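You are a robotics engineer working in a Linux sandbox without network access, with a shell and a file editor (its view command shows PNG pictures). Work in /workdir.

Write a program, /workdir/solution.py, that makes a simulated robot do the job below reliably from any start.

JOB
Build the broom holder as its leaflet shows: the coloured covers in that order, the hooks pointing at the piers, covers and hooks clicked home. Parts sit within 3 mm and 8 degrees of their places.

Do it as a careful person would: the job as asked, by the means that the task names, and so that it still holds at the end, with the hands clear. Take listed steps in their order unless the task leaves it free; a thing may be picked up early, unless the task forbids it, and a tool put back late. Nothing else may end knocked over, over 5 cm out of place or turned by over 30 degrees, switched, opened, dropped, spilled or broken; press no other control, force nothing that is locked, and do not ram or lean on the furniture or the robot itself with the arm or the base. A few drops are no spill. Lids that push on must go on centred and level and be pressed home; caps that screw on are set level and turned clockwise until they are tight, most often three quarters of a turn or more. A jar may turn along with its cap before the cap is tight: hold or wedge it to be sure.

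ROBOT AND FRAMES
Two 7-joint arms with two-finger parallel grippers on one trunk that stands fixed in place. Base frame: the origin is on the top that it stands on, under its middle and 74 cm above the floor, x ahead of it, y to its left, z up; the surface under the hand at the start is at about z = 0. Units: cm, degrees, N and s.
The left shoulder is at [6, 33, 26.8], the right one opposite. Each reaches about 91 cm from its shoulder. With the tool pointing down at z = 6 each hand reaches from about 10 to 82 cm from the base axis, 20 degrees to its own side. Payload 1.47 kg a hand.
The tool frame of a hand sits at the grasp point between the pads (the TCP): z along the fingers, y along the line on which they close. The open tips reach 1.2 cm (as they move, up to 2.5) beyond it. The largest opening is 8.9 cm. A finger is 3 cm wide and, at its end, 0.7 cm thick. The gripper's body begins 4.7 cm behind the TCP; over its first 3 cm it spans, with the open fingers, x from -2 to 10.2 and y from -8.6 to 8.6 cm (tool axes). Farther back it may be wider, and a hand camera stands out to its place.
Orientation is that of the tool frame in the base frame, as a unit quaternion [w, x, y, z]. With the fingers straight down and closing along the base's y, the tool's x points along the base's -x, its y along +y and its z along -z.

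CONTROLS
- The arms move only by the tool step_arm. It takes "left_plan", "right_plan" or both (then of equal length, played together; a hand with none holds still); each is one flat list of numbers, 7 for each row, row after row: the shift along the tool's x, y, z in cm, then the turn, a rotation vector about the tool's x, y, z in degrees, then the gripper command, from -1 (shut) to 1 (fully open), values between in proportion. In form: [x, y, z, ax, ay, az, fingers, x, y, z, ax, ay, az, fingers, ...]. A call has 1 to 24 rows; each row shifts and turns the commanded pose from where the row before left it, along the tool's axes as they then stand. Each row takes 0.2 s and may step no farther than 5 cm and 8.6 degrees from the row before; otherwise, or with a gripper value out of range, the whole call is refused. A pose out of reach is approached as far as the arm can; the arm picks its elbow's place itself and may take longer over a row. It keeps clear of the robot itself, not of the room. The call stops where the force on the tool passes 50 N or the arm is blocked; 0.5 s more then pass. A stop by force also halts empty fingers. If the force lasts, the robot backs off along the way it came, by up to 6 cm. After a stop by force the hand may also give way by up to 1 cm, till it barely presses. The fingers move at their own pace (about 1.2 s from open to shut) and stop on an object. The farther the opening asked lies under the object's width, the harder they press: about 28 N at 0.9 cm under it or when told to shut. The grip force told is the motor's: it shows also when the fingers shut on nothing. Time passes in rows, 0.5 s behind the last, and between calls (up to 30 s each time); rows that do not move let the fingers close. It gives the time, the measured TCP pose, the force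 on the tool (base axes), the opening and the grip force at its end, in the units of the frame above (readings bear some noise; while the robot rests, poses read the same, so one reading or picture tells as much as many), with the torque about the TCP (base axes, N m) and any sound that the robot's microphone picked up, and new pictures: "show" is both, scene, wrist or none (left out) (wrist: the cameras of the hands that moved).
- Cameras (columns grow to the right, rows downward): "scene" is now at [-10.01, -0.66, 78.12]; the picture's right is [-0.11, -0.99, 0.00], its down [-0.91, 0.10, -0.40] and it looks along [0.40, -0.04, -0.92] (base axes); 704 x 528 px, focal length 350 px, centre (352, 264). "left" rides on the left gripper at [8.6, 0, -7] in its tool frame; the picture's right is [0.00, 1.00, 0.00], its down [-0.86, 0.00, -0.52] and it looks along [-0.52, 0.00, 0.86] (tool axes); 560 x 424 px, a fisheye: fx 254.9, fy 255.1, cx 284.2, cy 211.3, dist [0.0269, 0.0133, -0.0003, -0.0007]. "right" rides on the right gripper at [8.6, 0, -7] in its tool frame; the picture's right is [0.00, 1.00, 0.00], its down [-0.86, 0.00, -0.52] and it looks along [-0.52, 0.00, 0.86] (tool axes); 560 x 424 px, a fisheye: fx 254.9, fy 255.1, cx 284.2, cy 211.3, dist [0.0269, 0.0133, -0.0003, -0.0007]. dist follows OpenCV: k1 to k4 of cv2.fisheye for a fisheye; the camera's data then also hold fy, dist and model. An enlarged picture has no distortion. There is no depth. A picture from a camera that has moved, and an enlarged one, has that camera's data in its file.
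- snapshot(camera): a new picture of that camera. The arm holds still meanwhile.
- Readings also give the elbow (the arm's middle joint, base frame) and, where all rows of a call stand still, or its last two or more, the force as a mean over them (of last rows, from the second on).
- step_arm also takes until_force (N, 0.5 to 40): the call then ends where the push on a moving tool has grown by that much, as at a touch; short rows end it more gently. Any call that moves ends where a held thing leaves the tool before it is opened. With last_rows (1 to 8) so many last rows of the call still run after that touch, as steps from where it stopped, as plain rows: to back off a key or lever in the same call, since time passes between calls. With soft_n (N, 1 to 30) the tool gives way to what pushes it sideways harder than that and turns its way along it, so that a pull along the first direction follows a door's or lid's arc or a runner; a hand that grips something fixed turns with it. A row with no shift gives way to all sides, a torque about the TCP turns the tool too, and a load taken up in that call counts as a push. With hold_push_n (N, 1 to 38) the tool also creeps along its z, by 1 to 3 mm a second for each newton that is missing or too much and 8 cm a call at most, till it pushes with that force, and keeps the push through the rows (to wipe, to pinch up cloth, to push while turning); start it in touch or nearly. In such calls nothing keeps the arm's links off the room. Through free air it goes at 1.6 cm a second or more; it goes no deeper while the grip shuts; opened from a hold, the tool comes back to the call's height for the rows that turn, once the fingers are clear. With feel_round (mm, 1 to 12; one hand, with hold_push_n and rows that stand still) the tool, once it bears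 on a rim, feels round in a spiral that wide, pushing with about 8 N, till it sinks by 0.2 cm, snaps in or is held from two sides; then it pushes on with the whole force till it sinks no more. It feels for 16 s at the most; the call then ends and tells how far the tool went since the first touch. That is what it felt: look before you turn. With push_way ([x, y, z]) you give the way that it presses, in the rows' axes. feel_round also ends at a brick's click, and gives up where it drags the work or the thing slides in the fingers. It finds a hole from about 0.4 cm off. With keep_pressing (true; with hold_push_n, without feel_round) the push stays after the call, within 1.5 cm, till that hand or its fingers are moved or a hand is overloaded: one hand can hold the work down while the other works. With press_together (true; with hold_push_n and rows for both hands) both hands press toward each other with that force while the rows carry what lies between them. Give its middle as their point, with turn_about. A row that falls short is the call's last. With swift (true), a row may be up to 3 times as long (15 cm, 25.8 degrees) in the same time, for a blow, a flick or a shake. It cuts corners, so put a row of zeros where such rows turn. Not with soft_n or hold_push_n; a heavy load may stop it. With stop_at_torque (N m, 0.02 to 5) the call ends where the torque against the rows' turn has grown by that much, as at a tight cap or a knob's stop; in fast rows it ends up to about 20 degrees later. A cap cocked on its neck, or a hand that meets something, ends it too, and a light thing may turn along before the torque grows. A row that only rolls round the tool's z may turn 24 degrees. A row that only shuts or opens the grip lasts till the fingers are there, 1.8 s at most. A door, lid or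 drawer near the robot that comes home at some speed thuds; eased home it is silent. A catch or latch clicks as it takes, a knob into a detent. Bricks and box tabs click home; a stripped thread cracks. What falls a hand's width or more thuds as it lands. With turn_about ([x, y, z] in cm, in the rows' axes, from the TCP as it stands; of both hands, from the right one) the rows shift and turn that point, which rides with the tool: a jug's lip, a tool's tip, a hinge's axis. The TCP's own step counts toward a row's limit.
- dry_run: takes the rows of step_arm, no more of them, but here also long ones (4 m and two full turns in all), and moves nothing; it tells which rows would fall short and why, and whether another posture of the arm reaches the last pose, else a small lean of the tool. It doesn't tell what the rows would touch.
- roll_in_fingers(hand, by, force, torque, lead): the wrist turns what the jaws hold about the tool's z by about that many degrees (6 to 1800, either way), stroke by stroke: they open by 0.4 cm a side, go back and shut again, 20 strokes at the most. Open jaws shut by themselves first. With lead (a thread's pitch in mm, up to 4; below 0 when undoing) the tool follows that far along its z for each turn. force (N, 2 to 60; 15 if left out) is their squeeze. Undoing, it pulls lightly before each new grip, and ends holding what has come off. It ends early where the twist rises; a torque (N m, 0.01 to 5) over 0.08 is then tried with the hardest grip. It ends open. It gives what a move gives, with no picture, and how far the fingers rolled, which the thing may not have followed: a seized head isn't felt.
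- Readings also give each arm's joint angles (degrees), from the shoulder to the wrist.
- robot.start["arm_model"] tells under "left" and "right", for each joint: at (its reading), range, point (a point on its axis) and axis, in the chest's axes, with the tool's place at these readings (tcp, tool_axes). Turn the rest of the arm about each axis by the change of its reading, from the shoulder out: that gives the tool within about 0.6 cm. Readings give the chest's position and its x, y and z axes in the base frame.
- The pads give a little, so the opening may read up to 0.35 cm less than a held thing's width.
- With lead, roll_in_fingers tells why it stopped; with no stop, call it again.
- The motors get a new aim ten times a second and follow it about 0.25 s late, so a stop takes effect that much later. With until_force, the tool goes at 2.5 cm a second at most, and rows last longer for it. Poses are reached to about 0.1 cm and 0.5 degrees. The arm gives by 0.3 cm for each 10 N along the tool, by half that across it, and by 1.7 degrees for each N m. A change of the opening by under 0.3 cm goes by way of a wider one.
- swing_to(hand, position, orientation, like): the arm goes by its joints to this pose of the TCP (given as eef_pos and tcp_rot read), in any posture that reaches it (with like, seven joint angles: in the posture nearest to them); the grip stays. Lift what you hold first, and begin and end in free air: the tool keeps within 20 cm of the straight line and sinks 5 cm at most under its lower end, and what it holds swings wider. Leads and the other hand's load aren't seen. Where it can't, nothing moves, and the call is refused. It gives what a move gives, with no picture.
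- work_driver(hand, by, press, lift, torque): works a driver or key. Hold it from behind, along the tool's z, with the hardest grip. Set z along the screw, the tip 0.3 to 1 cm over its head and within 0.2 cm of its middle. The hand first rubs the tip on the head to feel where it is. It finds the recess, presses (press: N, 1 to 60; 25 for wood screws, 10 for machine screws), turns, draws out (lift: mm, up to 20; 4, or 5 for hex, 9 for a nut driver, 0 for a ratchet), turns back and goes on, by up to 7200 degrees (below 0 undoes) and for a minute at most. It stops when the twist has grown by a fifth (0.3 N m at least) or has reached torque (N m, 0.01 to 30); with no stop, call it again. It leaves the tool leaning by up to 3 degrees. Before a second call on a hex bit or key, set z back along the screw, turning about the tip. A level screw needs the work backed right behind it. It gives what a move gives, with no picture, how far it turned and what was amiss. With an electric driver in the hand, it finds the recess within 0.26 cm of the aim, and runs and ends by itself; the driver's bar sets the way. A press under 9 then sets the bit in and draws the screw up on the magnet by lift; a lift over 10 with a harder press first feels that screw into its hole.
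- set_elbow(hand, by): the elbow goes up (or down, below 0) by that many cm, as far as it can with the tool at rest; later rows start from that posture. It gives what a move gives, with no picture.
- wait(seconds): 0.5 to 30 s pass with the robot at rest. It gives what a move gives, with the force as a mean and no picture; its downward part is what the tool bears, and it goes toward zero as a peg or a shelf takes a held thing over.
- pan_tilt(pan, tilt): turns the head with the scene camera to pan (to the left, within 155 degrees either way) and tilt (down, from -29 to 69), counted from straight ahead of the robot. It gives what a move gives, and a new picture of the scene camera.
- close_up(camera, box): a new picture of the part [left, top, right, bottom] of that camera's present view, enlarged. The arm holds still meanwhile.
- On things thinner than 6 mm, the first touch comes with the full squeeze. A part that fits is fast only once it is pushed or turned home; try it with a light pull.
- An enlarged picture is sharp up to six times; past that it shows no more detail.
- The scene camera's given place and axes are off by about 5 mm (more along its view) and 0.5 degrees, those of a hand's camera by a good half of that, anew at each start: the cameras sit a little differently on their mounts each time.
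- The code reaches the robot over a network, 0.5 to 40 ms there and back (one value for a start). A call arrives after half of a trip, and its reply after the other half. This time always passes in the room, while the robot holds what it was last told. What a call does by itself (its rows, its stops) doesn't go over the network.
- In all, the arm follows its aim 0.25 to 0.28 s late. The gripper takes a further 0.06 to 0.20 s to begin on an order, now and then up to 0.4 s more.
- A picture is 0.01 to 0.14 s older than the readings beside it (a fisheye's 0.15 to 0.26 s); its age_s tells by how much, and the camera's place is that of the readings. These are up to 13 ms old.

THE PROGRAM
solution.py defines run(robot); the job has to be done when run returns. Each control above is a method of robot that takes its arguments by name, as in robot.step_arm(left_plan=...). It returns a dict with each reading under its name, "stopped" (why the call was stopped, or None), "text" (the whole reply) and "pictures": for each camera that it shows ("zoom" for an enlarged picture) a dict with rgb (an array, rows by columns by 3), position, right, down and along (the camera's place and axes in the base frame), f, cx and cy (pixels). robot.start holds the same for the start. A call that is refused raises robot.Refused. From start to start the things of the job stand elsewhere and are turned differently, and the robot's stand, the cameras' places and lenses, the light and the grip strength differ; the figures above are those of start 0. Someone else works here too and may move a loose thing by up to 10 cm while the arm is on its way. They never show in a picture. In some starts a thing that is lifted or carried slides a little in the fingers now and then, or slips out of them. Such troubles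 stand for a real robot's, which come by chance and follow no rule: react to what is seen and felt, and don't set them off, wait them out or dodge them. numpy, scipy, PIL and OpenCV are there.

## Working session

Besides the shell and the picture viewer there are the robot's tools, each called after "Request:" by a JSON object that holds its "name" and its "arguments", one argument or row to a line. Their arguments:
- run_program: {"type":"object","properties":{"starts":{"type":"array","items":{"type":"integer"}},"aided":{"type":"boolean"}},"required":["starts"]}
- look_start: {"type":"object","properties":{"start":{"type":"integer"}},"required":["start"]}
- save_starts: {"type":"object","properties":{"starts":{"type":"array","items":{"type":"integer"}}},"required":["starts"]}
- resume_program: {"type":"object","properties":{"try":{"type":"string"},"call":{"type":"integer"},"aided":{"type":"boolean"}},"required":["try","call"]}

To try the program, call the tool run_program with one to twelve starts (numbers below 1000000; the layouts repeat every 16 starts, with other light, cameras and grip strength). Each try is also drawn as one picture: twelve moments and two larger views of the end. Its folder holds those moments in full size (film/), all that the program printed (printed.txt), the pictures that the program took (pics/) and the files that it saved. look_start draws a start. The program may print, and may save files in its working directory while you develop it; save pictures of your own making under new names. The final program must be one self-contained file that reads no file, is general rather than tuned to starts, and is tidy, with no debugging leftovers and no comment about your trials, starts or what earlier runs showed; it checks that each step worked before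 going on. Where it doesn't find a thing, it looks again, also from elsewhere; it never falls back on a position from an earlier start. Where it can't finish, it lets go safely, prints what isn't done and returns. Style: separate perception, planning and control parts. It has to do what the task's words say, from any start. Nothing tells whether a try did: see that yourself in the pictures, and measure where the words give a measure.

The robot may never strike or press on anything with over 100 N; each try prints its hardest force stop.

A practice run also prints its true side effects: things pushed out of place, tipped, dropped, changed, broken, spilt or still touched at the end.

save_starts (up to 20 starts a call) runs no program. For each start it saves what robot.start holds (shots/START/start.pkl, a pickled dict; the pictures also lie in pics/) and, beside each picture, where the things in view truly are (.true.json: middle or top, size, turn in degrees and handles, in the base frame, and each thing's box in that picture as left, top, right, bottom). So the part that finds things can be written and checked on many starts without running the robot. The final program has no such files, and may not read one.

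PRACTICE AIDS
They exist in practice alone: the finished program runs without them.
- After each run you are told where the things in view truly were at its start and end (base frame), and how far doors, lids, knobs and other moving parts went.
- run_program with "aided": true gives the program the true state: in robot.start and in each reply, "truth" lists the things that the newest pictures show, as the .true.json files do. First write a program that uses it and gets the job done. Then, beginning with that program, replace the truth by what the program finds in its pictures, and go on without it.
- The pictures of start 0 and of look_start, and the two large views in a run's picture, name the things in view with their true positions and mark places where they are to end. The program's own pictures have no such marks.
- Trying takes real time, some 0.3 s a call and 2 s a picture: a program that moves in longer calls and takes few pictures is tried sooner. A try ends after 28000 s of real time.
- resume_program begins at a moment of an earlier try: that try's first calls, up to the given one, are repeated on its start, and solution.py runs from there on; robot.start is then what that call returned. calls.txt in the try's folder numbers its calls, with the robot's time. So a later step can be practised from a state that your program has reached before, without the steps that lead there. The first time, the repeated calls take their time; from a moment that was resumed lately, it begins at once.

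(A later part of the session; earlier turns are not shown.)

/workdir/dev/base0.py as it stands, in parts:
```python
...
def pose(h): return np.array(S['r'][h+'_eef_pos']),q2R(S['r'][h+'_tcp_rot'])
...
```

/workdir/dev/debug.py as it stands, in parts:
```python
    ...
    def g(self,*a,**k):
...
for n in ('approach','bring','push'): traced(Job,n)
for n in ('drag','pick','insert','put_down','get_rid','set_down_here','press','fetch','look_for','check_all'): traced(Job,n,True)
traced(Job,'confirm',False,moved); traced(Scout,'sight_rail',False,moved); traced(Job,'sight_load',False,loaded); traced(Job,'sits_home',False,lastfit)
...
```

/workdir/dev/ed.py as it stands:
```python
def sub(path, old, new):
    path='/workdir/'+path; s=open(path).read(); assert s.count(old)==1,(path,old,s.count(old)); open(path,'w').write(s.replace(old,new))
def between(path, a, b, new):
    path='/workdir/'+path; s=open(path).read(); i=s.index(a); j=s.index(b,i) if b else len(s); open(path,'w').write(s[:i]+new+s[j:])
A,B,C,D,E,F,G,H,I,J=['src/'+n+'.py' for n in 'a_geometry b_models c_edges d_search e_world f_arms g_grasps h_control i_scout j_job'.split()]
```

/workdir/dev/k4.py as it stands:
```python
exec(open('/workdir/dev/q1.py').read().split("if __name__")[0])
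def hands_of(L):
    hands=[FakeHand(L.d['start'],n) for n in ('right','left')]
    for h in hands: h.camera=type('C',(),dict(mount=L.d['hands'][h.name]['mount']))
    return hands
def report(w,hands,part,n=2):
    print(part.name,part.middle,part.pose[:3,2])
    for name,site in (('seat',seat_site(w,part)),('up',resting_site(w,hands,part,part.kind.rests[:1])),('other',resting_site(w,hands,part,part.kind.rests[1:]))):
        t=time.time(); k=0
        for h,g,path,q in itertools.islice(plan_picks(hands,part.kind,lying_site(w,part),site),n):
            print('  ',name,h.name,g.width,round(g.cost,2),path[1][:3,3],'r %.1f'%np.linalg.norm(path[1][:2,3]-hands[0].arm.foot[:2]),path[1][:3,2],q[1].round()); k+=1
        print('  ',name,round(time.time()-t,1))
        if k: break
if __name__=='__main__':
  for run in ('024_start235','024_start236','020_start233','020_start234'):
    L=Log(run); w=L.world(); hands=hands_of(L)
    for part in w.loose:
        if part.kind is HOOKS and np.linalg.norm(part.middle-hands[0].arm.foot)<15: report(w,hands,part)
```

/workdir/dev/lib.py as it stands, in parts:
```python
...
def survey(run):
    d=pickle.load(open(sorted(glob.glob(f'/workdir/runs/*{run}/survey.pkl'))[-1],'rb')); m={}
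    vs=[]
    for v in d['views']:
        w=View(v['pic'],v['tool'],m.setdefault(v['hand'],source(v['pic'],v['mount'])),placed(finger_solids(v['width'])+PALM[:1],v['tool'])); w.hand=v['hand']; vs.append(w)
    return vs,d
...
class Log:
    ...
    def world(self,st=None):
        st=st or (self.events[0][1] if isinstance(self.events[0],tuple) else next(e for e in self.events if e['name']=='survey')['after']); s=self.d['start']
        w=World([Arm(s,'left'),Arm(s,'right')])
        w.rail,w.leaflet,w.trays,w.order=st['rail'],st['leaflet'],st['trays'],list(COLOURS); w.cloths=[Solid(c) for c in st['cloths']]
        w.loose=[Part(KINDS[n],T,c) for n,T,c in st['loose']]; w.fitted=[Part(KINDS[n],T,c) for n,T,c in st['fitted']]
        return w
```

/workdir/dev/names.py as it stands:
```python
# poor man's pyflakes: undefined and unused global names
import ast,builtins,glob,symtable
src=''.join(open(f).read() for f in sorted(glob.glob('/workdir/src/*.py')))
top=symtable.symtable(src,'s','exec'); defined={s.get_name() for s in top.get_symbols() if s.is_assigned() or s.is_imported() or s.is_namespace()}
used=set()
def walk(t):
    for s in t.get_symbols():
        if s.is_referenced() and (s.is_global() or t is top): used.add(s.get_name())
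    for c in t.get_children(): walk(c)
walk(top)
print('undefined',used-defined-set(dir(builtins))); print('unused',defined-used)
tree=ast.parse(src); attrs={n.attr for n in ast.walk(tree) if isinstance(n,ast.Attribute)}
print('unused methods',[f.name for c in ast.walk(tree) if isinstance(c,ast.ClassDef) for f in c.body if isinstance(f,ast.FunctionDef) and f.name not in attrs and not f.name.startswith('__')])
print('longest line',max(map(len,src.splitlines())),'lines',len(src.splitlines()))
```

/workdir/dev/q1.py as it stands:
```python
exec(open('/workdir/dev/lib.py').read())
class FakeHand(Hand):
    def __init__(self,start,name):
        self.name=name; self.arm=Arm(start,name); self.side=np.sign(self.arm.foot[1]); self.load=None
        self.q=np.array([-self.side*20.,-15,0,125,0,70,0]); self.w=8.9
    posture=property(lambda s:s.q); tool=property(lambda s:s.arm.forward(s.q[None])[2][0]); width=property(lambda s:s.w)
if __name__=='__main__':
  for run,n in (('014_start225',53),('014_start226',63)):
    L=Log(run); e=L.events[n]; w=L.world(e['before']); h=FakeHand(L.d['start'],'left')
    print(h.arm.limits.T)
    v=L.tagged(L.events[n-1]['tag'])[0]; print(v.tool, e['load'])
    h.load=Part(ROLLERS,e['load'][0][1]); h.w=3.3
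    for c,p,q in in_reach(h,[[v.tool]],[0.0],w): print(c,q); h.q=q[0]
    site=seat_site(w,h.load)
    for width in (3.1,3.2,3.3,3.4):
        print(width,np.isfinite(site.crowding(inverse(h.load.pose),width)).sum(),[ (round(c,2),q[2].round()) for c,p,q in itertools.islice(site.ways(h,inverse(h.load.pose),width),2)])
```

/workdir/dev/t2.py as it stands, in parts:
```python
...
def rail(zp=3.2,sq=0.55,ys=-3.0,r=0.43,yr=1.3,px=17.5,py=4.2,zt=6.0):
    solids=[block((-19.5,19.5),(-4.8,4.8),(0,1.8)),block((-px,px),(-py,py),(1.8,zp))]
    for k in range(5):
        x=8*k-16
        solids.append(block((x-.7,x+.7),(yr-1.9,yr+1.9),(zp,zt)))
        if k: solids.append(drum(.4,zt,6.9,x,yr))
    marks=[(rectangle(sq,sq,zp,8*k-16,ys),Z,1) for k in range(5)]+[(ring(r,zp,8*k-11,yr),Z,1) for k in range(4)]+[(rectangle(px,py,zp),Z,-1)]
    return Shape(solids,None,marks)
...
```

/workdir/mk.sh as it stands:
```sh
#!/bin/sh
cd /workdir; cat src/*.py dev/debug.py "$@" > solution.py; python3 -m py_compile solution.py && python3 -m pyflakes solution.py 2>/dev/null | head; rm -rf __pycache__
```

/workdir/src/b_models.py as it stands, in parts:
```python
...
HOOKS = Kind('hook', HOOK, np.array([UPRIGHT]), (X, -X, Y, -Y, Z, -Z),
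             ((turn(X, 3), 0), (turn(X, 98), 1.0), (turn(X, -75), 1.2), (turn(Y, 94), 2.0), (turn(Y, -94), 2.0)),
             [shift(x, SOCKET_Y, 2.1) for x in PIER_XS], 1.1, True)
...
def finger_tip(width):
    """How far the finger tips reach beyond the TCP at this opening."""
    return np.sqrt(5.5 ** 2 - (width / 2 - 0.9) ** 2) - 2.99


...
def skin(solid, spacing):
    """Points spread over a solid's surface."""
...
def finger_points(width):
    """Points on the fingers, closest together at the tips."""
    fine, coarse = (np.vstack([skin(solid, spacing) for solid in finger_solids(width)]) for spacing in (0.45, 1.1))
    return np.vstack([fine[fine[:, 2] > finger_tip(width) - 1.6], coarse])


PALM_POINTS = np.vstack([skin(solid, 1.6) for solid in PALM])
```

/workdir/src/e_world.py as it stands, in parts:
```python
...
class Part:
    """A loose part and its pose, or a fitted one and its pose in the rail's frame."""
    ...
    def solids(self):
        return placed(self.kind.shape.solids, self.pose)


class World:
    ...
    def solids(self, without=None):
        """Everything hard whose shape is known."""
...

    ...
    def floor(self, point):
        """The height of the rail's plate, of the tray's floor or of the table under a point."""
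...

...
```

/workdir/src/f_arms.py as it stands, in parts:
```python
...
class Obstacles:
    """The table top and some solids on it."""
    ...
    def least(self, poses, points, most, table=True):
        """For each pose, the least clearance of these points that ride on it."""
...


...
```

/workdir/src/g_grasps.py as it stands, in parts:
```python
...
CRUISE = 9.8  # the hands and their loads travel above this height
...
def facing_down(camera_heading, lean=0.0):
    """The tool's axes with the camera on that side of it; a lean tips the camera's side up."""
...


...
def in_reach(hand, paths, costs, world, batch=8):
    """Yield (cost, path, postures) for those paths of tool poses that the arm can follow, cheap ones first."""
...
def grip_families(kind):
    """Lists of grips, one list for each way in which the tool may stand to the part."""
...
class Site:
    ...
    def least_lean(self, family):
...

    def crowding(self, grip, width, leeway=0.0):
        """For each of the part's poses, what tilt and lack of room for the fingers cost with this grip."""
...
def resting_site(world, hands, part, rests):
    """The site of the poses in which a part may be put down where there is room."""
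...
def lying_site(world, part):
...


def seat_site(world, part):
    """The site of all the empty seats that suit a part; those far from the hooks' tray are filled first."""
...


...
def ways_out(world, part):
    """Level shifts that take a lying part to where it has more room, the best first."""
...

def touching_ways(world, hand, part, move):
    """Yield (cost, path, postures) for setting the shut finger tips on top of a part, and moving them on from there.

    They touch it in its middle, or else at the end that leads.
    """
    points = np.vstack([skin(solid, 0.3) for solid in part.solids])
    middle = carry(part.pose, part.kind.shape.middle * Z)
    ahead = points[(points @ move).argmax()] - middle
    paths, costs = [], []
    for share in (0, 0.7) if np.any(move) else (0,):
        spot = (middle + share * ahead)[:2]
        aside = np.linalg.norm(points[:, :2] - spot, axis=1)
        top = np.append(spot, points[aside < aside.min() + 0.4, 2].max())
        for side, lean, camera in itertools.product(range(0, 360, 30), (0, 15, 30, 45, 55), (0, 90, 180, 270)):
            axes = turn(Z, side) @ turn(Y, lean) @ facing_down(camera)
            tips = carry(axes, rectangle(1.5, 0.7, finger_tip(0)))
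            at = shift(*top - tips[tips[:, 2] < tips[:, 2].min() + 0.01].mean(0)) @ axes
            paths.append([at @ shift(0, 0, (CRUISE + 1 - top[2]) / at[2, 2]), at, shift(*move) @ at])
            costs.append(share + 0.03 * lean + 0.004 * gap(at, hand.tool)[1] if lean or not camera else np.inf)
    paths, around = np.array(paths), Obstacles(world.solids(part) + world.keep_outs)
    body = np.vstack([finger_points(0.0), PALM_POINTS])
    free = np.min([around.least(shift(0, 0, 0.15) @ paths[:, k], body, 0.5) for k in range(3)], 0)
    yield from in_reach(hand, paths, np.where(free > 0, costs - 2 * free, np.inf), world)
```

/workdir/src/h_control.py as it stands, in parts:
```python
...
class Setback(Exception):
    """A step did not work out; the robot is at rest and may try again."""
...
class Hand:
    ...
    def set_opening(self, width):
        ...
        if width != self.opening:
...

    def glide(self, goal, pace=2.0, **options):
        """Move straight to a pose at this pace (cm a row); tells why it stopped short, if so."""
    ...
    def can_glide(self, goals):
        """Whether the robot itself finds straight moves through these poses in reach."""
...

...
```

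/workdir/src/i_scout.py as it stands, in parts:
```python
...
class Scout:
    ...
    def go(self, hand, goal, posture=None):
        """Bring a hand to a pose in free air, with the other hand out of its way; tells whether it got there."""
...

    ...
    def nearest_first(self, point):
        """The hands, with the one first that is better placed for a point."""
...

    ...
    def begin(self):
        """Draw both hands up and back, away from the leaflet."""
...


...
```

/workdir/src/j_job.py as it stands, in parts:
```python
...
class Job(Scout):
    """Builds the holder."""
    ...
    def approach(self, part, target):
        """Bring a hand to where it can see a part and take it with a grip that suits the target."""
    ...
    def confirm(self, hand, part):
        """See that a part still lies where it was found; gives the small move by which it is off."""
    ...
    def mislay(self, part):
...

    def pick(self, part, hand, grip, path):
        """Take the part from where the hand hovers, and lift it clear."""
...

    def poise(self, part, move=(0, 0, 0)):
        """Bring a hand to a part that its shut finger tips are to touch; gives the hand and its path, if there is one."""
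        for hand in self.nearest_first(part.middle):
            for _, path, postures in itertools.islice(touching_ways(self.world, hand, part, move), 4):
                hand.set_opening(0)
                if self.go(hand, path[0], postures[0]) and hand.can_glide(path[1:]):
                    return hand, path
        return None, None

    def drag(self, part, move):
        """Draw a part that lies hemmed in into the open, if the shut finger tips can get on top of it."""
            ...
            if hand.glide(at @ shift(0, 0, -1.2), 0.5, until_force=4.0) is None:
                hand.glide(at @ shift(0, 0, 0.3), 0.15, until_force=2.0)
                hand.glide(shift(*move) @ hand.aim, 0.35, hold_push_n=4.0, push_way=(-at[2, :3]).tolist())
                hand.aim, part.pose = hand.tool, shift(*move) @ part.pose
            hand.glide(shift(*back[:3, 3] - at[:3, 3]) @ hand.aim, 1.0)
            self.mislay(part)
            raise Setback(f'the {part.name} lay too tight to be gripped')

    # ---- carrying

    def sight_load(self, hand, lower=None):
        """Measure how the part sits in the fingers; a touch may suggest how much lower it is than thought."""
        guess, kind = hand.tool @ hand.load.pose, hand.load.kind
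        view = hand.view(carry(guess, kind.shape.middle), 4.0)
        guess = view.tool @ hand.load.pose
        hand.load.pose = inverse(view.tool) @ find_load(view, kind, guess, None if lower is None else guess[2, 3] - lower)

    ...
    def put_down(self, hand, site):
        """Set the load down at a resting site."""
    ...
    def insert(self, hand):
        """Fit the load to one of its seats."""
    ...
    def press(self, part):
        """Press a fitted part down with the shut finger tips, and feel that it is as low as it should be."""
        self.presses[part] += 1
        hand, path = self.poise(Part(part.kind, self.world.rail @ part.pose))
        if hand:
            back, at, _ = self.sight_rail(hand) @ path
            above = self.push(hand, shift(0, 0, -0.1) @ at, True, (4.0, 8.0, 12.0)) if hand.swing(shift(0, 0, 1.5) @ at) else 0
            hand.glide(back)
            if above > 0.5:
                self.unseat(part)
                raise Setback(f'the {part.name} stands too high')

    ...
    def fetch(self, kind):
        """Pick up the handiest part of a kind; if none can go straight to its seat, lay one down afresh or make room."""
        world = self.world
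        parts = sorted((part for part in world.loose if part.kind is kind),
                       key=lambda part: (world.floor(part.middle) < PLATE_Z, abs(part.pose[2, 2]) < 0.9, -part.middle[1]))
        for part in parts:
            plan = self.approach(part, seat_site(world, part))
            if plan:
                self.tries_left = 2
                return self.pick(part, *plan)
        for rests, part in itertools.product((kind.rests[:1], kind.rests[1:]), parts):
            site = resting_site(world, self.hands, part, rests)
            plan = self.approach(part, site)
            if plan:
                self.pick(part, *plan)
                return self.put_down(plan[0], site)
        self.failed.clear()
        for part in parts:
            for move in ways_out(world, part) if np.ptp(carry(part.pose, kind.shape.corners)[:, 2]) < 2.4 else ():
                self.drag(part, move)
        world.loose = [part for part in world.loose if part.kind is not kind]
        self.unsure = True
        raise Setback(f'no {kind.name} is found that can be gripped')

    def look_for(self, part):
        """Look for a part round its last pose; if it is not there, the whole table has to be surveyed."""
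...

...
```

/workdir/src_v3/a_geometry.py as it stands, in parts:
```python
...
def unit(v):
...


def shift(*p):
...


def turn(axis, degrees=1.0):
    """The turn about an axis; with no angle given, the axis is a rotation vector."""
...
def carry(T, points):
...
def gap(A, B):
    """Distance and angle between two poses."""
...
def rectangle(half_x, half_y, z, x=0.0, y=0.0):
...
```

View /workdir/pics/a.png

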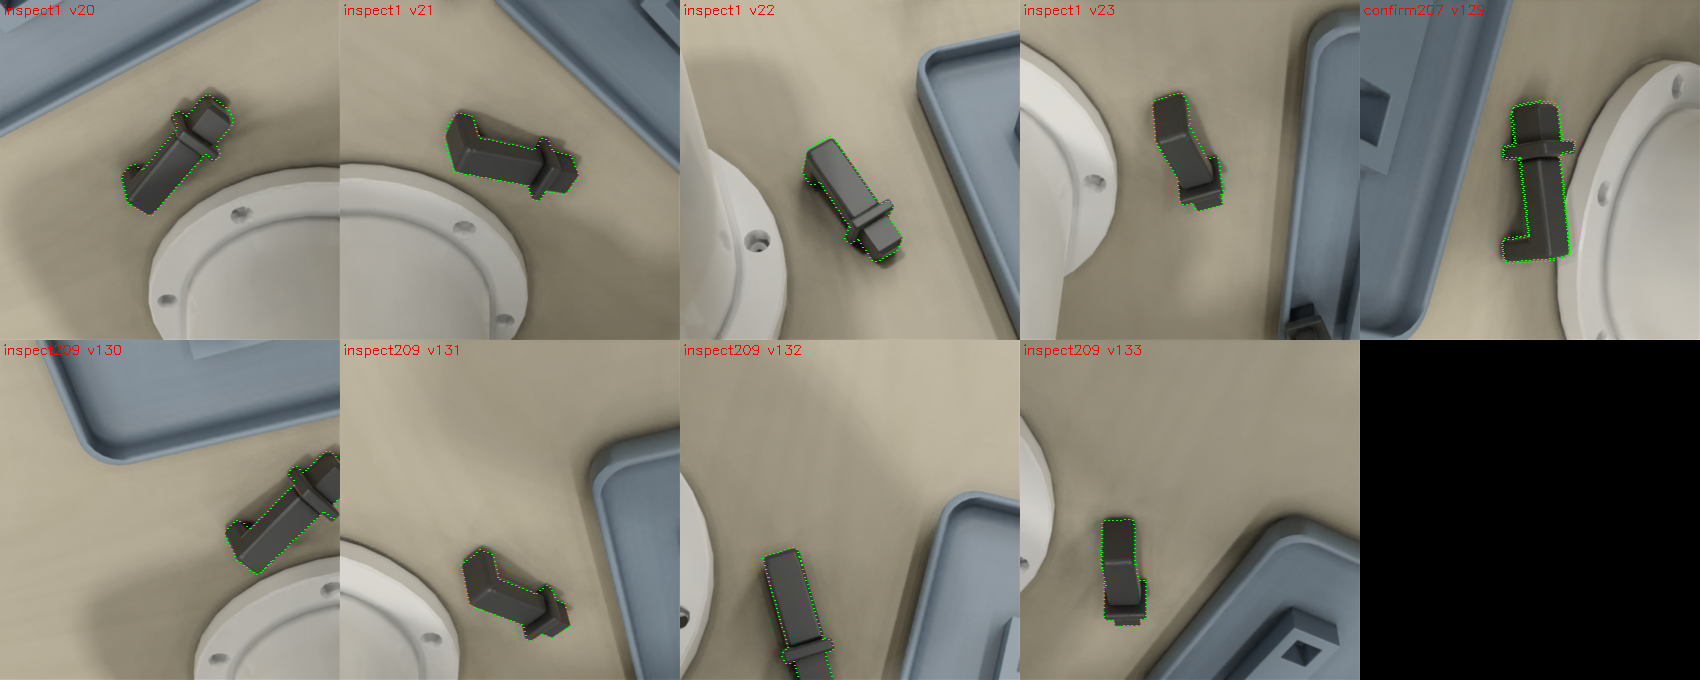

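```bash
cd /workdir && cat > dev/k7.py <<'E'
import sys; __name__='x'
exec(open('/workdir/dev/k4.py').read())
L=Log('029_start235'); hands=hands_of(L)
for tag in ('drag205','drag234'):
  e=next(e for e in L.events if e['tag']==tag); w=L.world(e['before']); part=w.loose[0]
  print(part.pose.round(2), w.trays[1][:3,3])
  src=lying_site(w,part)
  for fam in grip_families(HOOKS):
    if not np.isfinite(src.least_lean(fam)): continue
    T=part.pose@fam[0].pose
    ok=[g for g in fam if np.isfinite(src.crowding(g.pose,g.width).min())]
    ways=[(g,next(src.ways(hands[0],g.pose,g.width),None)) for g in ok[:60:6]]
    print('y',T[:3,1].round(2),'z',T[:3,2].round(2),len(fam),'room',len(ok),'ways',[(g.width,round(g.cost,1),round(x[0],1)) for g,x in ways if x][:3])
E
timeout 600 python3 dev/k7.py
```

```text
[[  0.95  -0.09  -0.32  15.69]
 [  0.33   0.24   0.91 -34.32]
 [ -0.    -0.97   0.25   0.49]
 [  0.     0.     0.     1.  ]] [ 32.806 -36.504  -0.001]
y [ 0.95  0.33 -0.  ] z [ 0.28 -0.82 -0.49] 330 room 0 ways []
y [ 0.95  0.33 -0.  ] z [ 0.23 -0.67 -0.7 ] 311 room 0 ways []
y [ 0.95  0.33 -0.  ] z [ 0.16 -0.48 -0.86] 305 room 0 ways []
y [ 0.95  0.33 -0.  ] z [ 0.08 -0.25 -0.96] 331 room 0 ways []
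y [ 0.95  0.33 -0.  ] z [-0.   -0.01 -1.  ] 333 room 0 ways []
y [ 0.95  0.33 -0.  ] z [-0.09  0.24 -0.97] 370 room 0 ways []
y [ 0.95  0.33 -0.  ] z [-0.16  0.47 -0.87] 348 room 0 ways []
y [ 0.95  0.33 -0.  ] z [-0.23  0.66 -0.71] 305 room 0 ways []
y [ 0.95  0.33 -0.  ] z [-0.28  0.82 -0.51] 277 room 0 ways []
y [-0.95 -0.33  0.  ] z [-0.28  0.82 -0.51] 285 room 0 ways []
y [-0.95 -0.33  0.  ] z [-0.23  0.66 -0.71] 307 room 0 ways []
y [-0.95 -0.33  0.  ] z [-0.16  0.47 -0.87] 347 room 0 ways []
y [-0.95 -0.33  0.  ] z [-0.09  0.24 -0.97] 370 room 0 ways []
y [-0.95 -0.33  0.  ] z [-0.   -0.01 -1.  ] 325 room 0 ways []
y [-0.95 -0.33  0.  ] z [ 0.08 -0.25 -0.96] 331 room 0 ways []
y [-0.95 -0.33  0.  ] z [ 0.16 -0.48 -0.86] 306 room 0 ways []
y [-0.95 -0.33  0.  ] z [ 0.23 -0.67 -0.7 ] 314 room 0 ways []
y [-0.95 -0.33  0.  ] z [ 0.28 -0.82 -0.49] 328 room 0 ways []
y [-0.32  0.91  0.25] z [ 0.78  0.4  -0.49] 235 room 0 ways []
y [-0.32  0.91  0.25] z [ 0.61  0.4  -0.69] 221 room 0 ways []
y [-0.32  0.91  0.25] z [ 0.4   0.37 -0.84] 223 room 0 ways []
y [-0.32  0.91  0.25] z [ 0.16  0.31 -0.94] 225 room 0 ways []
y [-0.32  0.91  0.25] z [-0.09  0.24 -0.97] 220 room 0 ways []
y [-0.32  0.91  0.25] z [-0.33  0.15 -0.93] 226 room 0 ways []
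y [-0.32  0.91  0.25] z [-0.55  0.04 -0.84] 223 room 0 ways []
y [-0.32  0.91  0.25] z [-0.73 -0.06 -0.68] 220 room 0 ways []
y [-0.32  0.91  0.25] z [-0.86 -0.16 -0.48] 236 room 0 ways []
y [ 0.32 -0.91 -0.25] z [-0.86 -0.16 -0.48] 235 room 0 ways []
y [ 0.32 -0.91 -0.25] z [-0.73 -0.06 -0.68] 221 room 0 ways []
y [ 0.32 -0.91 -0.25] z [-0.55  0.04 -0.84] 223 room 0 ways []
y [ 0.32 -0.91 -0.25] z [-0.33  0.15 -0.93] 225 room 0 ways []
y [ 0.32 -0.91 -0.25] z [-0.09  0.24 -0.97] 220 room 0 ways []
y [ 0.32 -0.91 -0.25] z [ 0.16  0.31 -0.94] 226 room 0 ways []
y [ 0.32 -0.91 -0.25] z [ 0.4   0.37 -0.84] 223 room 0 ways []
y [ 0.32 -0.91 -0.25] z [ 0.61  0.4  -0.69] 220 room 0 ways []
y [ 0.32 -0.91 -0.25] z [ 0.78  0.4  -0.49] 236 room 0 ways []
[[  0.67  -0.19  -0.72  16.43]
 [  0.74   0.16   0.65 -32.29]
 [ -0.01  -0.97   0.25   0.55]
 [  0.     0.     0.     1.  ]] [ 32.845 -36.509  -0.001]
y [ 0.67  0.74 -0.01] z [ 0.64 -0.59 -0.49] 330 room 0 ways []
y [ 0.67  0.74 -0.01] z [ 0.53 -0.48 -0.7 ] 311 room 0 ways []
y [ 0.67  0.74 -0.01] z [ 0.37 -0.35 -0.86] 305 room 0 ways []
y [ 0.67  0.74 -0.01] z [ 0.19 -0.19 -0.96] 331 room 0 ways []
y [ 0.67  0.74 -0.01] z [-0.   -0.02 -1.  ] 333 room 0 ways []
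y [ 0.67  0.74 -0.01] z [-0.19  0.16 -0.97] 370 room 0 ways []
y [ 0.67  0.74 -0.01] z [-0.37  0.32 -0.87] 348 room 0 ways []
y [ 0.67  0.74 -0.01] z [-0.53  0.46 -0.71] 305 room 0 ways []
y [ 0.67  0.74 -0.01] z [-0.64  0.57 -0.51] 277 room 2 ways []
y [-0.67 -0.74  0.01] z [-0.64  0.57 -0.51] 285 room 2 ways []
y [-0.67 -0.74  0.01] z [-0.53  0.46 -0.71] 307 room 0 ways []
y [-0.67 -0.74  0.01] z [-0.37  0.32 -0.87] 347 room 0 ways []
y [-0.67 -0.74  0.01] z [-0.19  0.16 -0.97] 370 room 0 ways []
y [-0.67 -0.74  0.01] z [-0.   -0.02 -1.  ] 325 room 0 ways []
y [-0.67 -0.74  0.01] z [ 0.19 -0.19 -0.96] 331 room 0 ways []
y [-0.67 -0.74  0.01] z [ 0.37 -0.35 -0.86] 306 room 0 ways []
y [-0.67 -0.74  0.01] z [ 0.53 -0.48 -0.7 ] 314 room 0 ways []
y [-0.67 -0.74  0.01] z [ 0.64 -0.59 -0.49] 328 room 0 ways []
y [-0.72  0.65  0.25] z [ 0.48  0.72 -0.5 ] 235 room 0 ways []
y [-0.72  0.65  0.25] z [ 0.34  0.64 -0.69] 221 room 0 ways []
y [-0.72  0.65  0.25] z [ 0.17  0.51 -0.85] 223 room 0 ways []
y [-0.72  0.65  0.25] z [-0.01  0.34 -0.94] 225 room 0 ways []
y [-0.72  0.65  0.25] z [-0.19  0.16 -0.97] 220 room 0 ways []
y [-0.72  0.65  0.25] z [-0.36 -0.04 -0.93] 226 room 0 ways []
y [-0.72  0.65  0.25] z [-0.5  -0.24 -0.83] 223 room 0 ways []
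y [-0.72  0.65  0.25] z [-0.61 -0.42 -0.68] 220 room 0 ways []
y [-0.72  0.65  0.25] z [-0.67 -0.57 -0.47] 236 room 0 ways []
y [ 0.72 -0.65 -0.25] z [-0.67 -0.57 -0.47] 235 room 0 ways []
y [ 0.72 -0.65 -0.25] z [-0.61 -0.42 -0.68] 221 room 0 ways []
y [ 0.72 -0.65 -0.25] z [-0.5  -0.24 -0.83] 223 room 0 ways []
y [ 0.72 -0.65 -0.25] z [-0.36 -0.04 -0.93] 225 room 0 ways []
y [ 0.72 -0.65 -0.25] z [-0.19  0.16 -0.97] 220 room 0 ways []
y [ 0.72 -0.65 -0.25] z [-0.01  0.34 -0.94] 226 room 0 ways []
y [ 0.72 -0.65 -0.25] z [ 0.17  0.51 -0.85] 223 room 0 ways []
y [ 0.72 -0.65 -0.25] z [ 0.34  0.64 -0.69] 220 room 0 ways []
y [ 0.72 -0.65 -0.25] z [ 0.48  0.72 -0.5 ] 236 room 0 ways []
```

```bash
cd /workdir && python3 - <<'E'
exec(open('/workdir/dev/ed.py').read())
between(G,'def touching_ways',None,'''def top_of(part):
    """The point on top of a part, above its middle."""
    points = np.vstack([skin(solid, 0.3) for solid in part.solids])
    middle = carry(part.pose, part.kind.shape.middle * Z)[:2]
    aside = np.linalg.norm(points[:, :2] - middle, axis=1)
    return np.append(middle, points[aside < aside.min() + 0.4, 2].max())


def spot_behind(world, part, move):
    """A point just above the floor, from which finger tips can push a part along."""
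    middle, way = top_of(part), unit(move)
    rear = ((middle - carry(part.pose, part.kind.shape.corners)) @ way).max()
    return np.append((middle - (rear + 1.2) * way)[:2], world.floor(middle) + 0.2)


def touching_ways(world, hand, part, spot, move):
    """Yield (cost, path, postures) for setting the shut finger tips on a spot by a part, and shifting them on from there."""
    paths, costs = [], []
    for side, lean, camera in itertools.product(range(0, 360, 15), (0, 15, 25, 35, 45), (0, 90, 180, 270)):
        if lean or not camera:
            axes = turn(Z, side) @ turn(Y, lean) @ facing_down(camera)
            tips = carry(axes, rectangle(1.5, 0.7, finger_tip(0)))
            at = shift(*spot - tips[tips[:, 2] < tips[:, 2].min() + 0.01].mean(0)) @ axes
            paths.append([at @ shift(0, 0, (CRUISE + 1 - spot[2]) / at[2, 2]), at, shift(*move) @ at])
            costs.append(0.03 * lean + 0.3 * abs(at[:3, 0] @ move) + 0.004 * gap(at, hand.tool)[1])
    paths, body = np.array(paths), np.vstack([finger_points(0.0), PALM_POINTS])
    back, at, end = shift(0, 0, 0.15) @ paths.transpose(1, 0, 2, 3)
    around = Obstacles(world.solids(part) + world.keep_outs)
    free = [around.least(poses, body, 0.5) for poses in (back, at, (at + end) / 2, end)]
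    free = np.min(free + [Obstacles(part.solids).least(at, body, 0.5)], 0)
    yield from in_reach(hand, paths, np.where(free > 0, costs - 2 * free, np.inf), world)
''')
between(J,'    def poise','    # ---- carrying','''    def poise(self, part, spot, move=np.zeros(3)):
        """Bring a hand to a part, to set its shut finger tips on a spot; gives the hand and its path, if there is one."""
        for hand in self.nearest_first(spot):
            for _, path, postures in itertools.islice(touching_ways(self.world, hand, part, spot, move), 4):
                hand.set_opening(0)
                if self.go(hand, path[0], postures[0]) and hand.can_glide(path[1:]):
                    return hand, path
        return None, None

    def free_up(self, part):
        """Get a part that lies hemmed in into the open: push it from behind, or else draw it along by its top."""
        for behind, move in itertools.product((True, False), ways_out(self.world, part)):
            hand, path = self.poise(part, spot_behind(self.world, part, move) if behind else top_of(part), move)
            if not hand:
                continue
            back, at, end = self.confirm(hand, part) @ path
            if behind and not hand.glide(at, 0.5, until_force=4.0):
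                hand.glide(end, 0.35, until_force=4.0)
            elif not behind and not hand.glide(at @ shift(0, 0, -1.2), 0.5, until_force=4.0):
                hand.glide(at @ shift(0, 0, 0.3), 0.15, until_force=2.0)
                hand.glide(shift(*move) @ hand.aim, 0.35, hold_push_n=4.0, push_way=(-at[2, :3]).tolist())
                hand.aim = hand.tool
            hand.glide(shift(*back[:3, 3] - at[:3, 3] - 0.1 * move) @ hand.aim, 1.0)
            part.pose = shift(*0.6 * move) @ part.pose
            self.mislay(part)
            raise Setback(f'the {part.name} lay too tight to be gripped')

''')
sub(J,'''        hand, path = self.poise(Part(part.kind, self.world.rail @ part.pose))
''','''        seated = Part(part.kind, self.world.rail @ part.pose)
        hand, path = self.poise(seated, top_of(seated))
''')
sub(J,'''            for move in ways_out(world, part) if np.ptp(carry(part.pose, kind.shape.corners)[:, 2]) < 2.4 else ():
                self.drag(part, move)
''','''            if np.ptp(carry(part.pose, kind.shape.corners)[:, 2]) < 3.0:
                self.free_up(part)
''')
sub('dev/debug.py',"for n in ('drag',","for n in ('free_up',")
E
cat > dev/k5.py <<'E'
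import sys; __name__='x'
exec(open('/workdir/dev/k4.py').read())
for run,tag in (('029_start235','drag205'),('029_start235','drag234'),('028_start239','drag141'),('029_start233',None)):
  L=Log(run); hands=hands_of(L)
  e=next(e for e in L.events if e['tag']==tag or not tag and e['name']=='drag'); w=L.world(e['before']); part=next((p for p in w.loose if p.colour=='yellow'),w.loose[0])
  print(run,part.name,part.middle)
  for behind,move in itertools.product((True,False),ways_out(w,part)):
    t=time.time(); spot=spot_behind(w,part,move) if behind else top_of(part)
    x=next(touching_ways(w,hands[0],part,spot,move),None)
    print('  ',behind,move,spot,x and (round(x[0],2),x[1][1][:3,1],x[1][1][:3,2]),round(time.time()-t,1))
  for p in w.fitted[-1:]:
    s=Part(p.kind,w.rail@p.pose); x=next(touching_ways(w,hands[0],s,top_of(s),np.zeros(3)),None); print('  press',p.name,x and (round(x[0],2),x[1][1][:3,1],x[1][1][:3,2]))
E
timeout 500 python3 dev/k5.py
```

```text
029_start235 hook [ 14.956 -32.177   0.735]
   True [0.  7.5 0. ] [ 14.985 -35.737   0.2  ] None 1.0
   True [1.035 3.864 0.   ] [ 14.13 -35.45   0.2 ] None 0.7
   True [1.25  2.165 0.   ] [ 13.485 -34.855   0.2  ] None 0.8
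   True [1.768 1.768 0.   ] [ 13.147 -34.095   0.2  ] None 0.7
   True [ 1.768 -1.768  0.   ] [ 12.382 -29.656   0.2  ] None 0.8
   True [ 1.553 -5.796  0.   ] [ 14.013 -28.631   0.2  ] None 0.6
   True [ 1.75  -3.031  0.   ] [ 13.098 -28.991   0.2  ] None 0.7
   True [2.165 1.25  0.   ] [ 13.066 -33.366   0.2  ] None 0.7
   True [ 2.165 -1.25   0.   ] [ 12.023 -30.548   0.2  ] None 0.7
   True [2.415 0.647 0.   ] [ 13.099 -32.764   0.2  ] None 0.7
   True [ 2.415 -0.647  0.   ] [ 12.055 -31.473   0.2  ] None 0.8
   True [2.5 0.  0. ] [ 12.456 -32.258   0.2  ] None 0.7
   False [0.  7.5 0. ] [ 14.985 -32.258   1.597] None 0.7
   False [1.035 3.864 0.   ] [ 14.985 -32.258   1.597] None 0.6
   False [1.25  2.165 0.   ] [ 14.985 -32.258   1.597] None 0.7
   False [1.768 1.768 0.   ] [ 14.985 -32.258   1.597] None 0.7
   False [ 1.768 -1.768  0.   ] [ 14.985 -32.258   1.597] None 0.7
   False [ 1.553 -5.796  0.   ] [ 14.985 -32.258   1.597] None 0.7
   False [ 1.75  -3.031  0.   ] [ 14.985 -32.258   1.597] None 0.7
   False [2.165 1.25  0.   ] [ 14.985 -32.258   1.597] None 0.7
   False [ 2.165 -1.25   0.   ] [ 14.985 -32.258   1.597] None 0.7
   False [2.415 0.647 0.   ] [ 14.985 -32.258   1.597] None 0.7
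   False [ 2.415 -0.647  0.   ] [ 14.985 -32.258   1.597] None 0.7
   False [2.5 0.  0. ] [ 14.985 -32.258   1.597] None 0.7
  press hook (np.float64(-0.1), array([ 0.259, -0.966,  0.   ]), array([ 0., -0., -1.]))
029_start235 hook [ 14.747 -30.779   0.782]
   True [-2.071  7.727  0.   ] [ 15.672 -34.04    0.2  ] None 0.6
   True [0.  4.5 0. ] [ 14.813 -33.853   0.2  ] None 0.6
   True [0.776 2.898 0.   ] [ 14.133 -33.37    0.2  ] None 0.7
   True [-4.     6.928  0.   ] [ 16.555 -33.851   0.2  ] None 0.6
   True [1.25  2.165 0.   ] [ 13.699 -32.762   0.2  ] None 0.8
   True [1.768 1.768 0.   ] [ 13.418 -32.227   0.2  ] None 0.8
   True [ 1.768 -1.768  0.   ] [ 12.164 -28.184   0.2  ] None 0.7
   True [2.165 1.25  0.   ] [ 12.648 -32.082   0.2  ] None 0.8
   True [ 2.165 -1.25   0.   ] [ 11.548 -28.948   0.2  ] None 0.7
   True [ 2.    -3.464  0.   ] [ 12.941 -27.591   0.2  ] None 0.8
   True [2.415 0.647 0.   ] [ 11.906 -31.611   0.2  ] None 0.7
   True [2.5 0.  0. ] [ 11.413 -30.832   0.2  ] None 0.7
   True [ 2.415 -0.647  0.   ] [ 11.269 -29.883   0.2  ] None 0.7
   False [-2.071  7.727  0.   ] [ 14.813 -30.832   1.641] None 0.6
   False [0.  4.5 0. ] [ 14.813 -30.832   1.641] None 0.6
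   False [0.776 2.898 0.   ] [ 14.813 -30.832   1.641] None 0.6
   False [-4.     6.928  0.   ] [ 14.813 -30.832   1.641] None 0.6
   False [1.25  2.165 0.   ] [ 14.813 -30.832   1.641] None 0.7
   False [1.768 1.768 0.   ] [ 14.813 -30.832   1.641] None 0.6
   False [ 1.768 -1.768  0.   ] [ 14.813 -30.832   1.641] None 0.7
   False [2.165 1.25  0.   ] [ 14.813 -30.832   1.641] None 0.7
   False [ 2.165 -1.25   0.   ] [ 14.813 -30.832   1.641] None 0.7
   False [ 2.    -3.464  0.   ] [ 14.813 -30.832   1.641] None 0.8
   False [2.415 0.647 0.   ] [ 14.813 -30.832   1.641] None 0.7
   False [2.5 0.  0. ] [ 14.813 -30.832   1.641] None 0.7
   False [ 2.415 -0.647  0.   ] [ 14.813 -30.832   1.641] None 0.8
  press hook (np.float64(-0.1), array([ 0.259, -0.966,  0.   ]), array([ 0., -0., -1.]))
028_start239 yellow cover [ 49.349 -26.615   0.949]
   True [-2.828 -2.828  0.   ] [ 52.306 -23.658   0.6  ] (np.float64(2.37), array([1., 0., 0.]), array([ 0.   , -0.574, -0.819])) 1.0
   True [-2.5  -4.33  0.  ] [ 51.336 -23.174   0.6  ] (np.float64(1.28), array([-0.259, -0.966,  0.   ]), array([ 0.25 , -0.067, -0.966])) 1.0
   True [-4.763 -2.75   0.   ] [ 52.983 -24.517   0.6  ] (np.float64(3.14), array([ 0.866, -0.5  ,  0.   ]), array([ 0.287,  0.497, -0.819])) 1.0
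   True [-7.727 -2.071  0.   ] [ 53.22  -25.578   0.6  ] (np.float64(1.14), array([-0.933, -0.25 , -0.259]), array([ 0.25 ,  0.067, -0.966])) 1.0
   True [-2.071 -7.727  0.   ] [ 50.275 -23.16    0.6  ] (np.float64(-0.05), array([-0.259, -0.966,  0.   ]), array([-0., -0., -1.])) 1.0
   True [-0.  -2.5  0. ] [ 49.349 -23.474   0.6  ] (np.float64(0.77), array([-0., -1.,  0.]), array([ 0.259, -0.   , -0.966])) 1.1
   False [-2.828 -2.828  0.   ] [ 49.349 -26.615   1.499] (np.float64(0.13), array([-0.707, -0.707,  0.   ]), array([-0., -0., -1.])) 1.1
   False [-2.5  -4.33  0.  ] [ 49.349 -26.615   1.499] (np.float64(0.04), array([-0.5  , -0.866,  0.   ]), array([-0., -0., -1.])) 0.9
   False [-4.763 -2.75   0.   ] [ 49.349 -26.615   1.499] (np.float64(0.24), array([-0.866, -0.5  ,  0.   ]), array([-0., -0., -1.])) 0.8
   False [-7.727 -2.071  0.   ] [ 49.349 -26.615   1.499] (np.float64(0.35), array([-0.966, -0.259,  0.   ]), array([-0., -0., -1.])) 0.9
   False [-2.071 -7.727  0.   ] [ 49.349 -26.615   1.499] (np.float64(-0.03), array([-0.259, -0.966,  0.   ]), array([-0., -0., -1.])) 0.8
   False [-0.  -2.5  0. ] [ 49.349 -26.615   1.499] (np.float64(-0.11), array([ 0., -1.,  0.]), array([ 0., -0., -1.])) 0.8
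  press red cover (np.float64(-0.06), array([ 0.259, -0.966,  0.   ]), array([ 0., -0., -1.]))
029_start233 yellow cover [ 43.381 -19.154   0.95 ]
   True [-3.182 -3.182  0.   ] [ 46.357 -16.178   0.6  ] (np.float64(2.7), array([-1.,  0.,  0.]), array([-0.   ,  0.574, -0.819])) 0.7
   True [-2.75  -4.763  0.   ] [ 45.46  -15.554   0.6  ] (np.float64(0.44), array([ 0., -1.,  0.]), array([ 0., -0., -1.])) 0.7
   True [-5.196 -3.     0.   ] [ 46.896 -17.125   0.6  ] (np.float64(2.07), array([ 0.966, -0.   ,  0.259]), array([ 0.259, -0.   , -0.966])) 0.7
   True [-2.071 -7.727  0.   ] [ 44.394 -15.376   0.6  ] (np.float64(0.06), array([-0.259, -0.966,  0.   ]), array([-0., -0., -1.])) 0.8
   True [-7.727 -2.071  0.   ] [ 46.968 -18.193   0.6  ] (np.float64(1.79), array([ 0.966, -0.   ,  0.259]), array([ 0.259, -0.   , -0.966])) 0.9
   False [-3.182 -3.182  0.   ] [ 43.381 -19.154   1.5  ] (np.float64(0.19), array([-0.707, -0.707,  0.   ]), array([-0., -0., -1.])) 0.9
   False [-2.75  -4.763  0.   ] [ 43.381 -19.154   1.5  ] (np.float64(0.09), array([-0.5  , -0.866,  0.   ]), array([-0., -0., -1.])) 0.8
   False [-5.196 -3.     0.   ] [ 43.381 -19.154   1.5  ] (np.float64(0.3), array([-0.866, -0.5  ,  0.   ]), array([-0., -0., -1.])) 0.7
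   False [-2.071 -7.727  0.   ] [ 43.381 -19.154   1.5  ] (np.float64(0.01), array([-0.259, -0.966,  0.   ]), array([-0., -0., -1.])) 0.7
   False [-7.727 -2.071  0.   ] [ 43.381 -19.154   1.5  ] (np.float64(0.34), array([0.966, 0.259, 0.   ]), array([ 0.,  0., -1.])) 0.8
  press red cover (np.float64(-0.03), array([ 0.5  , -0.866,  0.   ]), array([ 0., -0., -1.]))
```

```bash
cd /workdir && python3 - <<'E'
exec(open('/workdir/dev/ed.py').read())
between(G,'def touching_ways',None,'''def touching_ways(world, hand, part, spot, move):
    """Yield (cost, path, postures) for setting the shut finger tips on a spot by a part, and shifting them on from there."""
    paths, costs = [], []
    for side, lean, camera in itertools.product(range(0, 360, 15), (0, 15, 25, 35, 45), (0, 90, 180, 270)):
        if lean or not camera:
            axes = turn(Z, side) @ turn(Y, lean) @ facing_down(camera)
            tips = carry(axes, rectangle(1.5, 0.7, finger_tip(0)))
            at = shift(*spot - [*tips.mean(0)[:2], tips[:, 2].min()]) @ axes
            paths.append([at @ shift(0, 0, (CRUISE + 1 - spot[2]) / at[2, 2]), at, shift(*move) @ at])
            costs.append(0.03 * lean + 0.3 * abs(at[:3, 0] @ move) + 0.004 * gap(at, hand.tool)[1])
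    paths, body = np.array(paths), np.vstack([finger_points(0.0), PALM_POINTS])
    back, at, end = shift(0, 0, 0.15) @ paths.transpose(1, 0, 2, 3)
    around = Obstacles(world.solids(part) + world.keep_outs)
    free = [around.least(poses, body, 0.5) for poses in (back, *np.linspace(at, end, 2 + int(np.linalg.norm(move))))]
    free = np.min(free + [Obstacles(part.solids).least(at, body, 0.5)], 0)
    yield from in_reach(hand, paths, np.where(free > 0.05, costs - 2 * free, np.inf), world)
''')
E
timeout 500 python3 dev/k5.py | grep -v None
```

```text
029_start235 hook [ 14.956 -32.177   0.735]
   True [0.  7.5 0. ] [ 14.985 -35.737   0.2  ] (np.float64(2.19), array([ 0., -1.,  0.]), array([-0.574, -0.   , -0.819])) 1.6
   True [ 1.553 -5.796  0.   ] [ 14.013 -28.631   0.2  ] (np.float64(2.26), array([ 0.259, -0.966,  0.   ]), array([-0.554, -0.148, -0.819])) 1.7
   False [0.  7.5 0. ] [ 14.985 -32.258   1.597] (np.float64(4.04), array([ 0.707, -0.   , -0.707]), array([-0.707, -0.   , -0.707])) 1.7
   False [1.035 3.864 0.   ] [ 14.985 -32.258   1.597] (np.float64(2.88), array([ 0.707, -0.   , -0.707]), array([-0.707, -0.   , -0.707])) 1.1
   False [1.25  2.165 0.   ] [ 14.985 -32.258   1.597] (np.float64(2.34), array([ 0.707, -0.   , -0.707]), array([-0.707, -0.   , -0.707])) 1.0
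   False [1.768 1.768 0.   ] [ 14.985 -32.258   1.597] (np.float64(2.22), array([ 0.707, -0.   , -0.707]), array([-0.707, -0.   , -0.707])) 1.0
   False [ 1.768 -1.768  0.   ] [ 14.985 -32.258   1.597] (np.float64(2.22), array([ 0.707, -0.   , -0.707]), array([-0.707, -0.   , -0.707])) 1.0
   False [ 1.553 -5.796  0.   ] [ 14.985 -32.258   1.597] (np.float64(3.51), array([ 0.707, -0.   , -0.707]), array([-0.707, -0.   , -0.707])) 1.4
   False [ 1.75  -3.031  0.   ] [ 14.985 -32.258   1.597] (np.float64(2.62), array([ 0.707, -0.   , -0.707]), array([-0.707, -0.   , -0.707])) 1.2
   False [2.165 1.25  0.   ] [ 14.985 -32.258   1.597] (np.float64(2.06), array([ 0.707, -0.   , -0.707]), array([-0.707, -0.   , -0.707])) 1.1
   False [ 2.165 -1.25   0.   ] [ 14.985 -32.258   1.597] (np.float64(2.05), array([ 0.707, -0.   , -0.707]), array([-0.707, -0.   , -0.707])) 1.1
   False [2.415 0.647 0.   ] [ 14.985 -32.258   1.597] (np.float64(1.87), array([ 0.707, -0.   , -0.707]), array([-0.707, -0.   , -0.707])) 1.1
   False [ 2.415 -0.647  0.   ] [ 14.985 -32.258   1.597] (np.float64(1.87), array([ 0.707, -0.   , -0.707]), array([-0.707, -0.   , -0.707])) 1.1
   False [2.5 0.  0. ] [ 14.985 -32.258   1.597] (np.float64(1.67), array([ 0.707, -0.   , -0.707]), array([-0.707, -0.   , -0.707])) 1.1
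  press hook (np.float64(-0.1), array([ 0.259, -0.966,  0.   ]), array([ 0., -0., -1.]))
029_start235 hook [ 14.747 -30.779   0.782]
   True [-2.071  7.727  0.   ] [ 15.672 -34.04    0.2  ] (np.float64(2.1), array([ 0.259, -0.966,  0.   ]), array([-0.554, -0.148, -0.819])) 1.9
   True [0.  4.5 0. ] [ 14.813 -33.853   0.2  ] (np.float64(4.56), array([ 0., -1.,  0.]), array([-0.574, -0.   , -0.819])) 1.3
   True [-4.     6.928  0.   ] [ 16.555 -33.851   0.2  ] (np.float64(2.33), array([ 0.5  , -0.866,  0.   ]), array([-0.497, -0.287, -0.819])) 1.6
   True [ 2.    -3.464  0.   ] [ 12.941 -27.591   0.2  ] (np.float64(2.37), array([ 0.5  , -0.866,  0.   ]), array([-0.497, -0.287, -0.819])) 1.4
   False [-2.071  7.727  0.   ] [ 14.813 -30.832   1.641] (np.float64(4.04), array([-0.612, -0.354,  0.707]), array([-0.612, -0.354, -0.707])) 1.9
   False [0.  4.5 0. ] [ 14.813 -30.832   1.641] (np.float64(2.82), array([-0.612, -0.354,  0.707]), array([-0.612, -0.354, -0.707])) 1.4
   False [0.776 2.898 0.   ] [ 14.813 -30.832   1.641] (np.float64(2.26), array([-0.612, -0.354,  0.707]), array([-0.612, -0.354, -0.707])) 1.2
   False [-4.     6.928  0.   ] [ 14.813 -30.832   1.641] (np.float64(4.32), array([-0.612, -0.354,  0.707]), array([-0.612, -0.354, -0.707])) 1.3
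   False [1.25  2.165 0.   ] [ 14.813 -30.832   1.641] (np.float64(2.0), array([-0.612, -0.354,  0.707]), array([-0.612, -0.354, -0.707])) 0.8
   False [1.768 1.768 0.   ] [ 14.813 -30.832   1.641] (np.float64(1.81), array([-0.612, -0.354,  0.707]), array([-0.612, -0.354, -0.707])) 0.7
   False [ 1.768 -1.768  0.   ] [ 14.813 -30.832   1.641] (np.float64(2.25), array([ 0.707, -0.   , -0.707]), array([-0.707, -0.   , -0.707])) 0.8
   False [2.165 1.25  0.   ] [ 14.813 -30.832   1.641] (np.float64(1.61), array([-0.612, -0.354,  0.707]), array([-0.612, -0.354, -0.707])) 0.8
   False [ 2.165 -1.25   0.   ] [ 14.813 -30.832   1.641] (np.float64(2.1), array([ 0.707, -0.   , -0.707]), array([-0.707, -0.   , -0.707])) 0.8
   False [ 2.    -3.464  0.   ] [ 14.813 -30.832   1.641] (np.float64(2.78), array([ 0.707, -0.   , -0.707]), array([-0.707, -0.   , -0.707])) 1.1
   False [2.415 0.647 0.   ] [ 14.813 -30.832   1.641] (np.float64(1.66), array([-0.683, -0.183,  0.707]), array([-0.683, -0.183, -0.707])) 0.8
   False [2.5 0.  0. ] [ 14.813 -30.832   1.641] (np.float64(1.72), array([ 0.707, -0.   , -0.707]), array([-0.707, -0.   , -0.707])) 0.8
   False [ 2.415 -0.647  0.   ] [ 14.813 -30.832   1.641] (np.float64(1.91), array([ 0.707, -0.   , -0.707]), array([-0.707, -0.   , -0.707])) 0.8
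  press hook (np.float64(-0.1), array([ 0.259, -0.966,  0.   ]), array([ 0., -0., -1.]))
028_start239 yellow cover [ 49.349 -26.615   0.949]
   False [-2.828 -2.828  0.   ] [ 49.349 -26.615   1.499] (np.float64(0.13), array([-0.707, -0.707,  0.   ]), array([-0., -0., -1.])) 1.2
   False [-2.5  -4.33  0.  ] [ 49.349 -26.615   1.499] (np.float64(0.04), array([-0.5  , -0.866,  0.   ]), array([-0., -0., -1.])) 1.3
   False [-4.763 -2.75   0.   ] [ 49.349 -26.615   1.499] (np.float64(0.24), array([-0.866, -0.5  ,  0.   ]), array([-0., -0., -1.])) 1.4
   False [-7.727 -2.071  0.   ] [ 49.349 -26.615   1.499] (np.float64(0.35), array([-0.966, -0.259,  0.   ]), array([-0., -0., -1.])) 1.9
   False [-2.071 -7.727  0.   ] [ 49.349 -26.615   1.499] (np.float64(-0.03), array([-0.259, -0.966,  0.   ]), array([-0., -0., -1.])) 1.6
   False [-0.  -2.5  0. ] [ 49.349 -26.615   1.499] (np.float64(-0.11), array([ 0., -1.,  0.]), array([ 0., -0., -1.])) 0.9
  press red cover (np.float64(-0.06), array([ 0.259, -0.966,  0.   ]), array([ 0., -0., -1.]))
029_start233 yellow cover [ 43.381 -19.154   0.95 ]
   False [-3.182 -3.182  0.   ] [ 43.381 -19.154   1.5  ] (np.float64(0.19), array([-0.707, -0.707,  0.   ]), array([-0., -0., -1.])) 1.4
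   False [-2.75  -4.763  0.   ] [ 43.381 -19.154   1.5  ] (np.float64(0.09), array([-0.5  , -0.866,  0.   ]), array([-0., -0., -1.])) 1.6
   False [-5.196 -3.     0.   ] [ 43.381 -19.154   1.5  ] (np.float64(0.3), array([-0.866, -0.5  ,  0.   ]), array([-0., -0., -1.])) 1.8
   False [-2.071 -7.727  0.   ] [ 43.381 -19.154   1.5  ] (np.float64(0.01), array([-0.259, -0.966,  0.   ]), array([-0., -0., -1.])) 2.1
   False [-7.727 -2.071  0.   ] [ 43.381 -19.154   1.5  ] (np.float64(0.34), array([0.966, 0.259, 0.   ]), array([ 0.,  0., -1.])) 2.2
  press red cover (np.float64(-0.03), array([ 0.5  , -0.866,  0.   ]), array([ 0., -0., -1.]))
```

```bash
cd /workdir && ./mk.sh && python3 dev/names.py && sed -n 566,571p runs/029_start235/calls.txt | cut -c1-150; ls dev/exp*.py; cat dev/exp9.py
```

```text
undefined set()
unused {'SOCKET_Y', 'PIER_Y', 'run'}
unused methods []
longest line 133 lines 2338
566 903.1 s step_arm
567 905.2 s step_arm
568 906.6 s wait
569 906.6 s close_up
570 913.3 s step_arm
571 915.2 s swing_to
dev/exp1.py
dev/exp10.py
dev/exp2.py
dev/exp3.py
dev/exp4.py
dev/exp5.py
dev/exp6.py
dev/exp7.py
dev/exp8.py
dev/exp9.py
def build(self):
    self.begin(); self.survey()
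    p=next(p for p in self.world.loose if p.colour=='yellow'); print(p.middle, self.world.trays[1][:3,3])
    try: self.drag(p)
    except Setback as e: print(e)
    self.look_for(self.mislaid.pop())
    p=next(p for p in self.world.loose if p.colour=='yellow'); print(p.middle)
    self.survey(); print(self.world.trays[1][:3,3])
Job.build=build
```

```bash
cd /workdir && cat > dev/exp11.py <<'E'
def build(self):
    self.begin(); self.survey(); self.unsure=False; world=self.world
    for _ in range(6):
        while self.mislaid: self.look_for(self.mislaid.pop())
        if self.unsure: self.survey(); self.unsure=False
        p=min((p for p in world.loose if p.kind is HOOKS),key=lambda p:abs(p.pose[2,2])); print(p.middle,p.pose[:3,2])
        try:
            plan=self.approach(p,seat_site(world,p))
            if plan:
                self.pick(p,*plan); self.insert(plan[0]); return
            for rests in (HOOKS.rests[:1],HOOKS.rests[1:]):
                site=resting_site(world,self.hands,p,rests); plan=self.approach(p,site)
                if plan:
                    self.pick(p,*plan); self.put_down(plan[0],site); return
            self.free_up(p)
        except Setback as e: print(e)
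Job.build=build
E
./mk.sh dev/exp11.py
```

```text
(no output)
```

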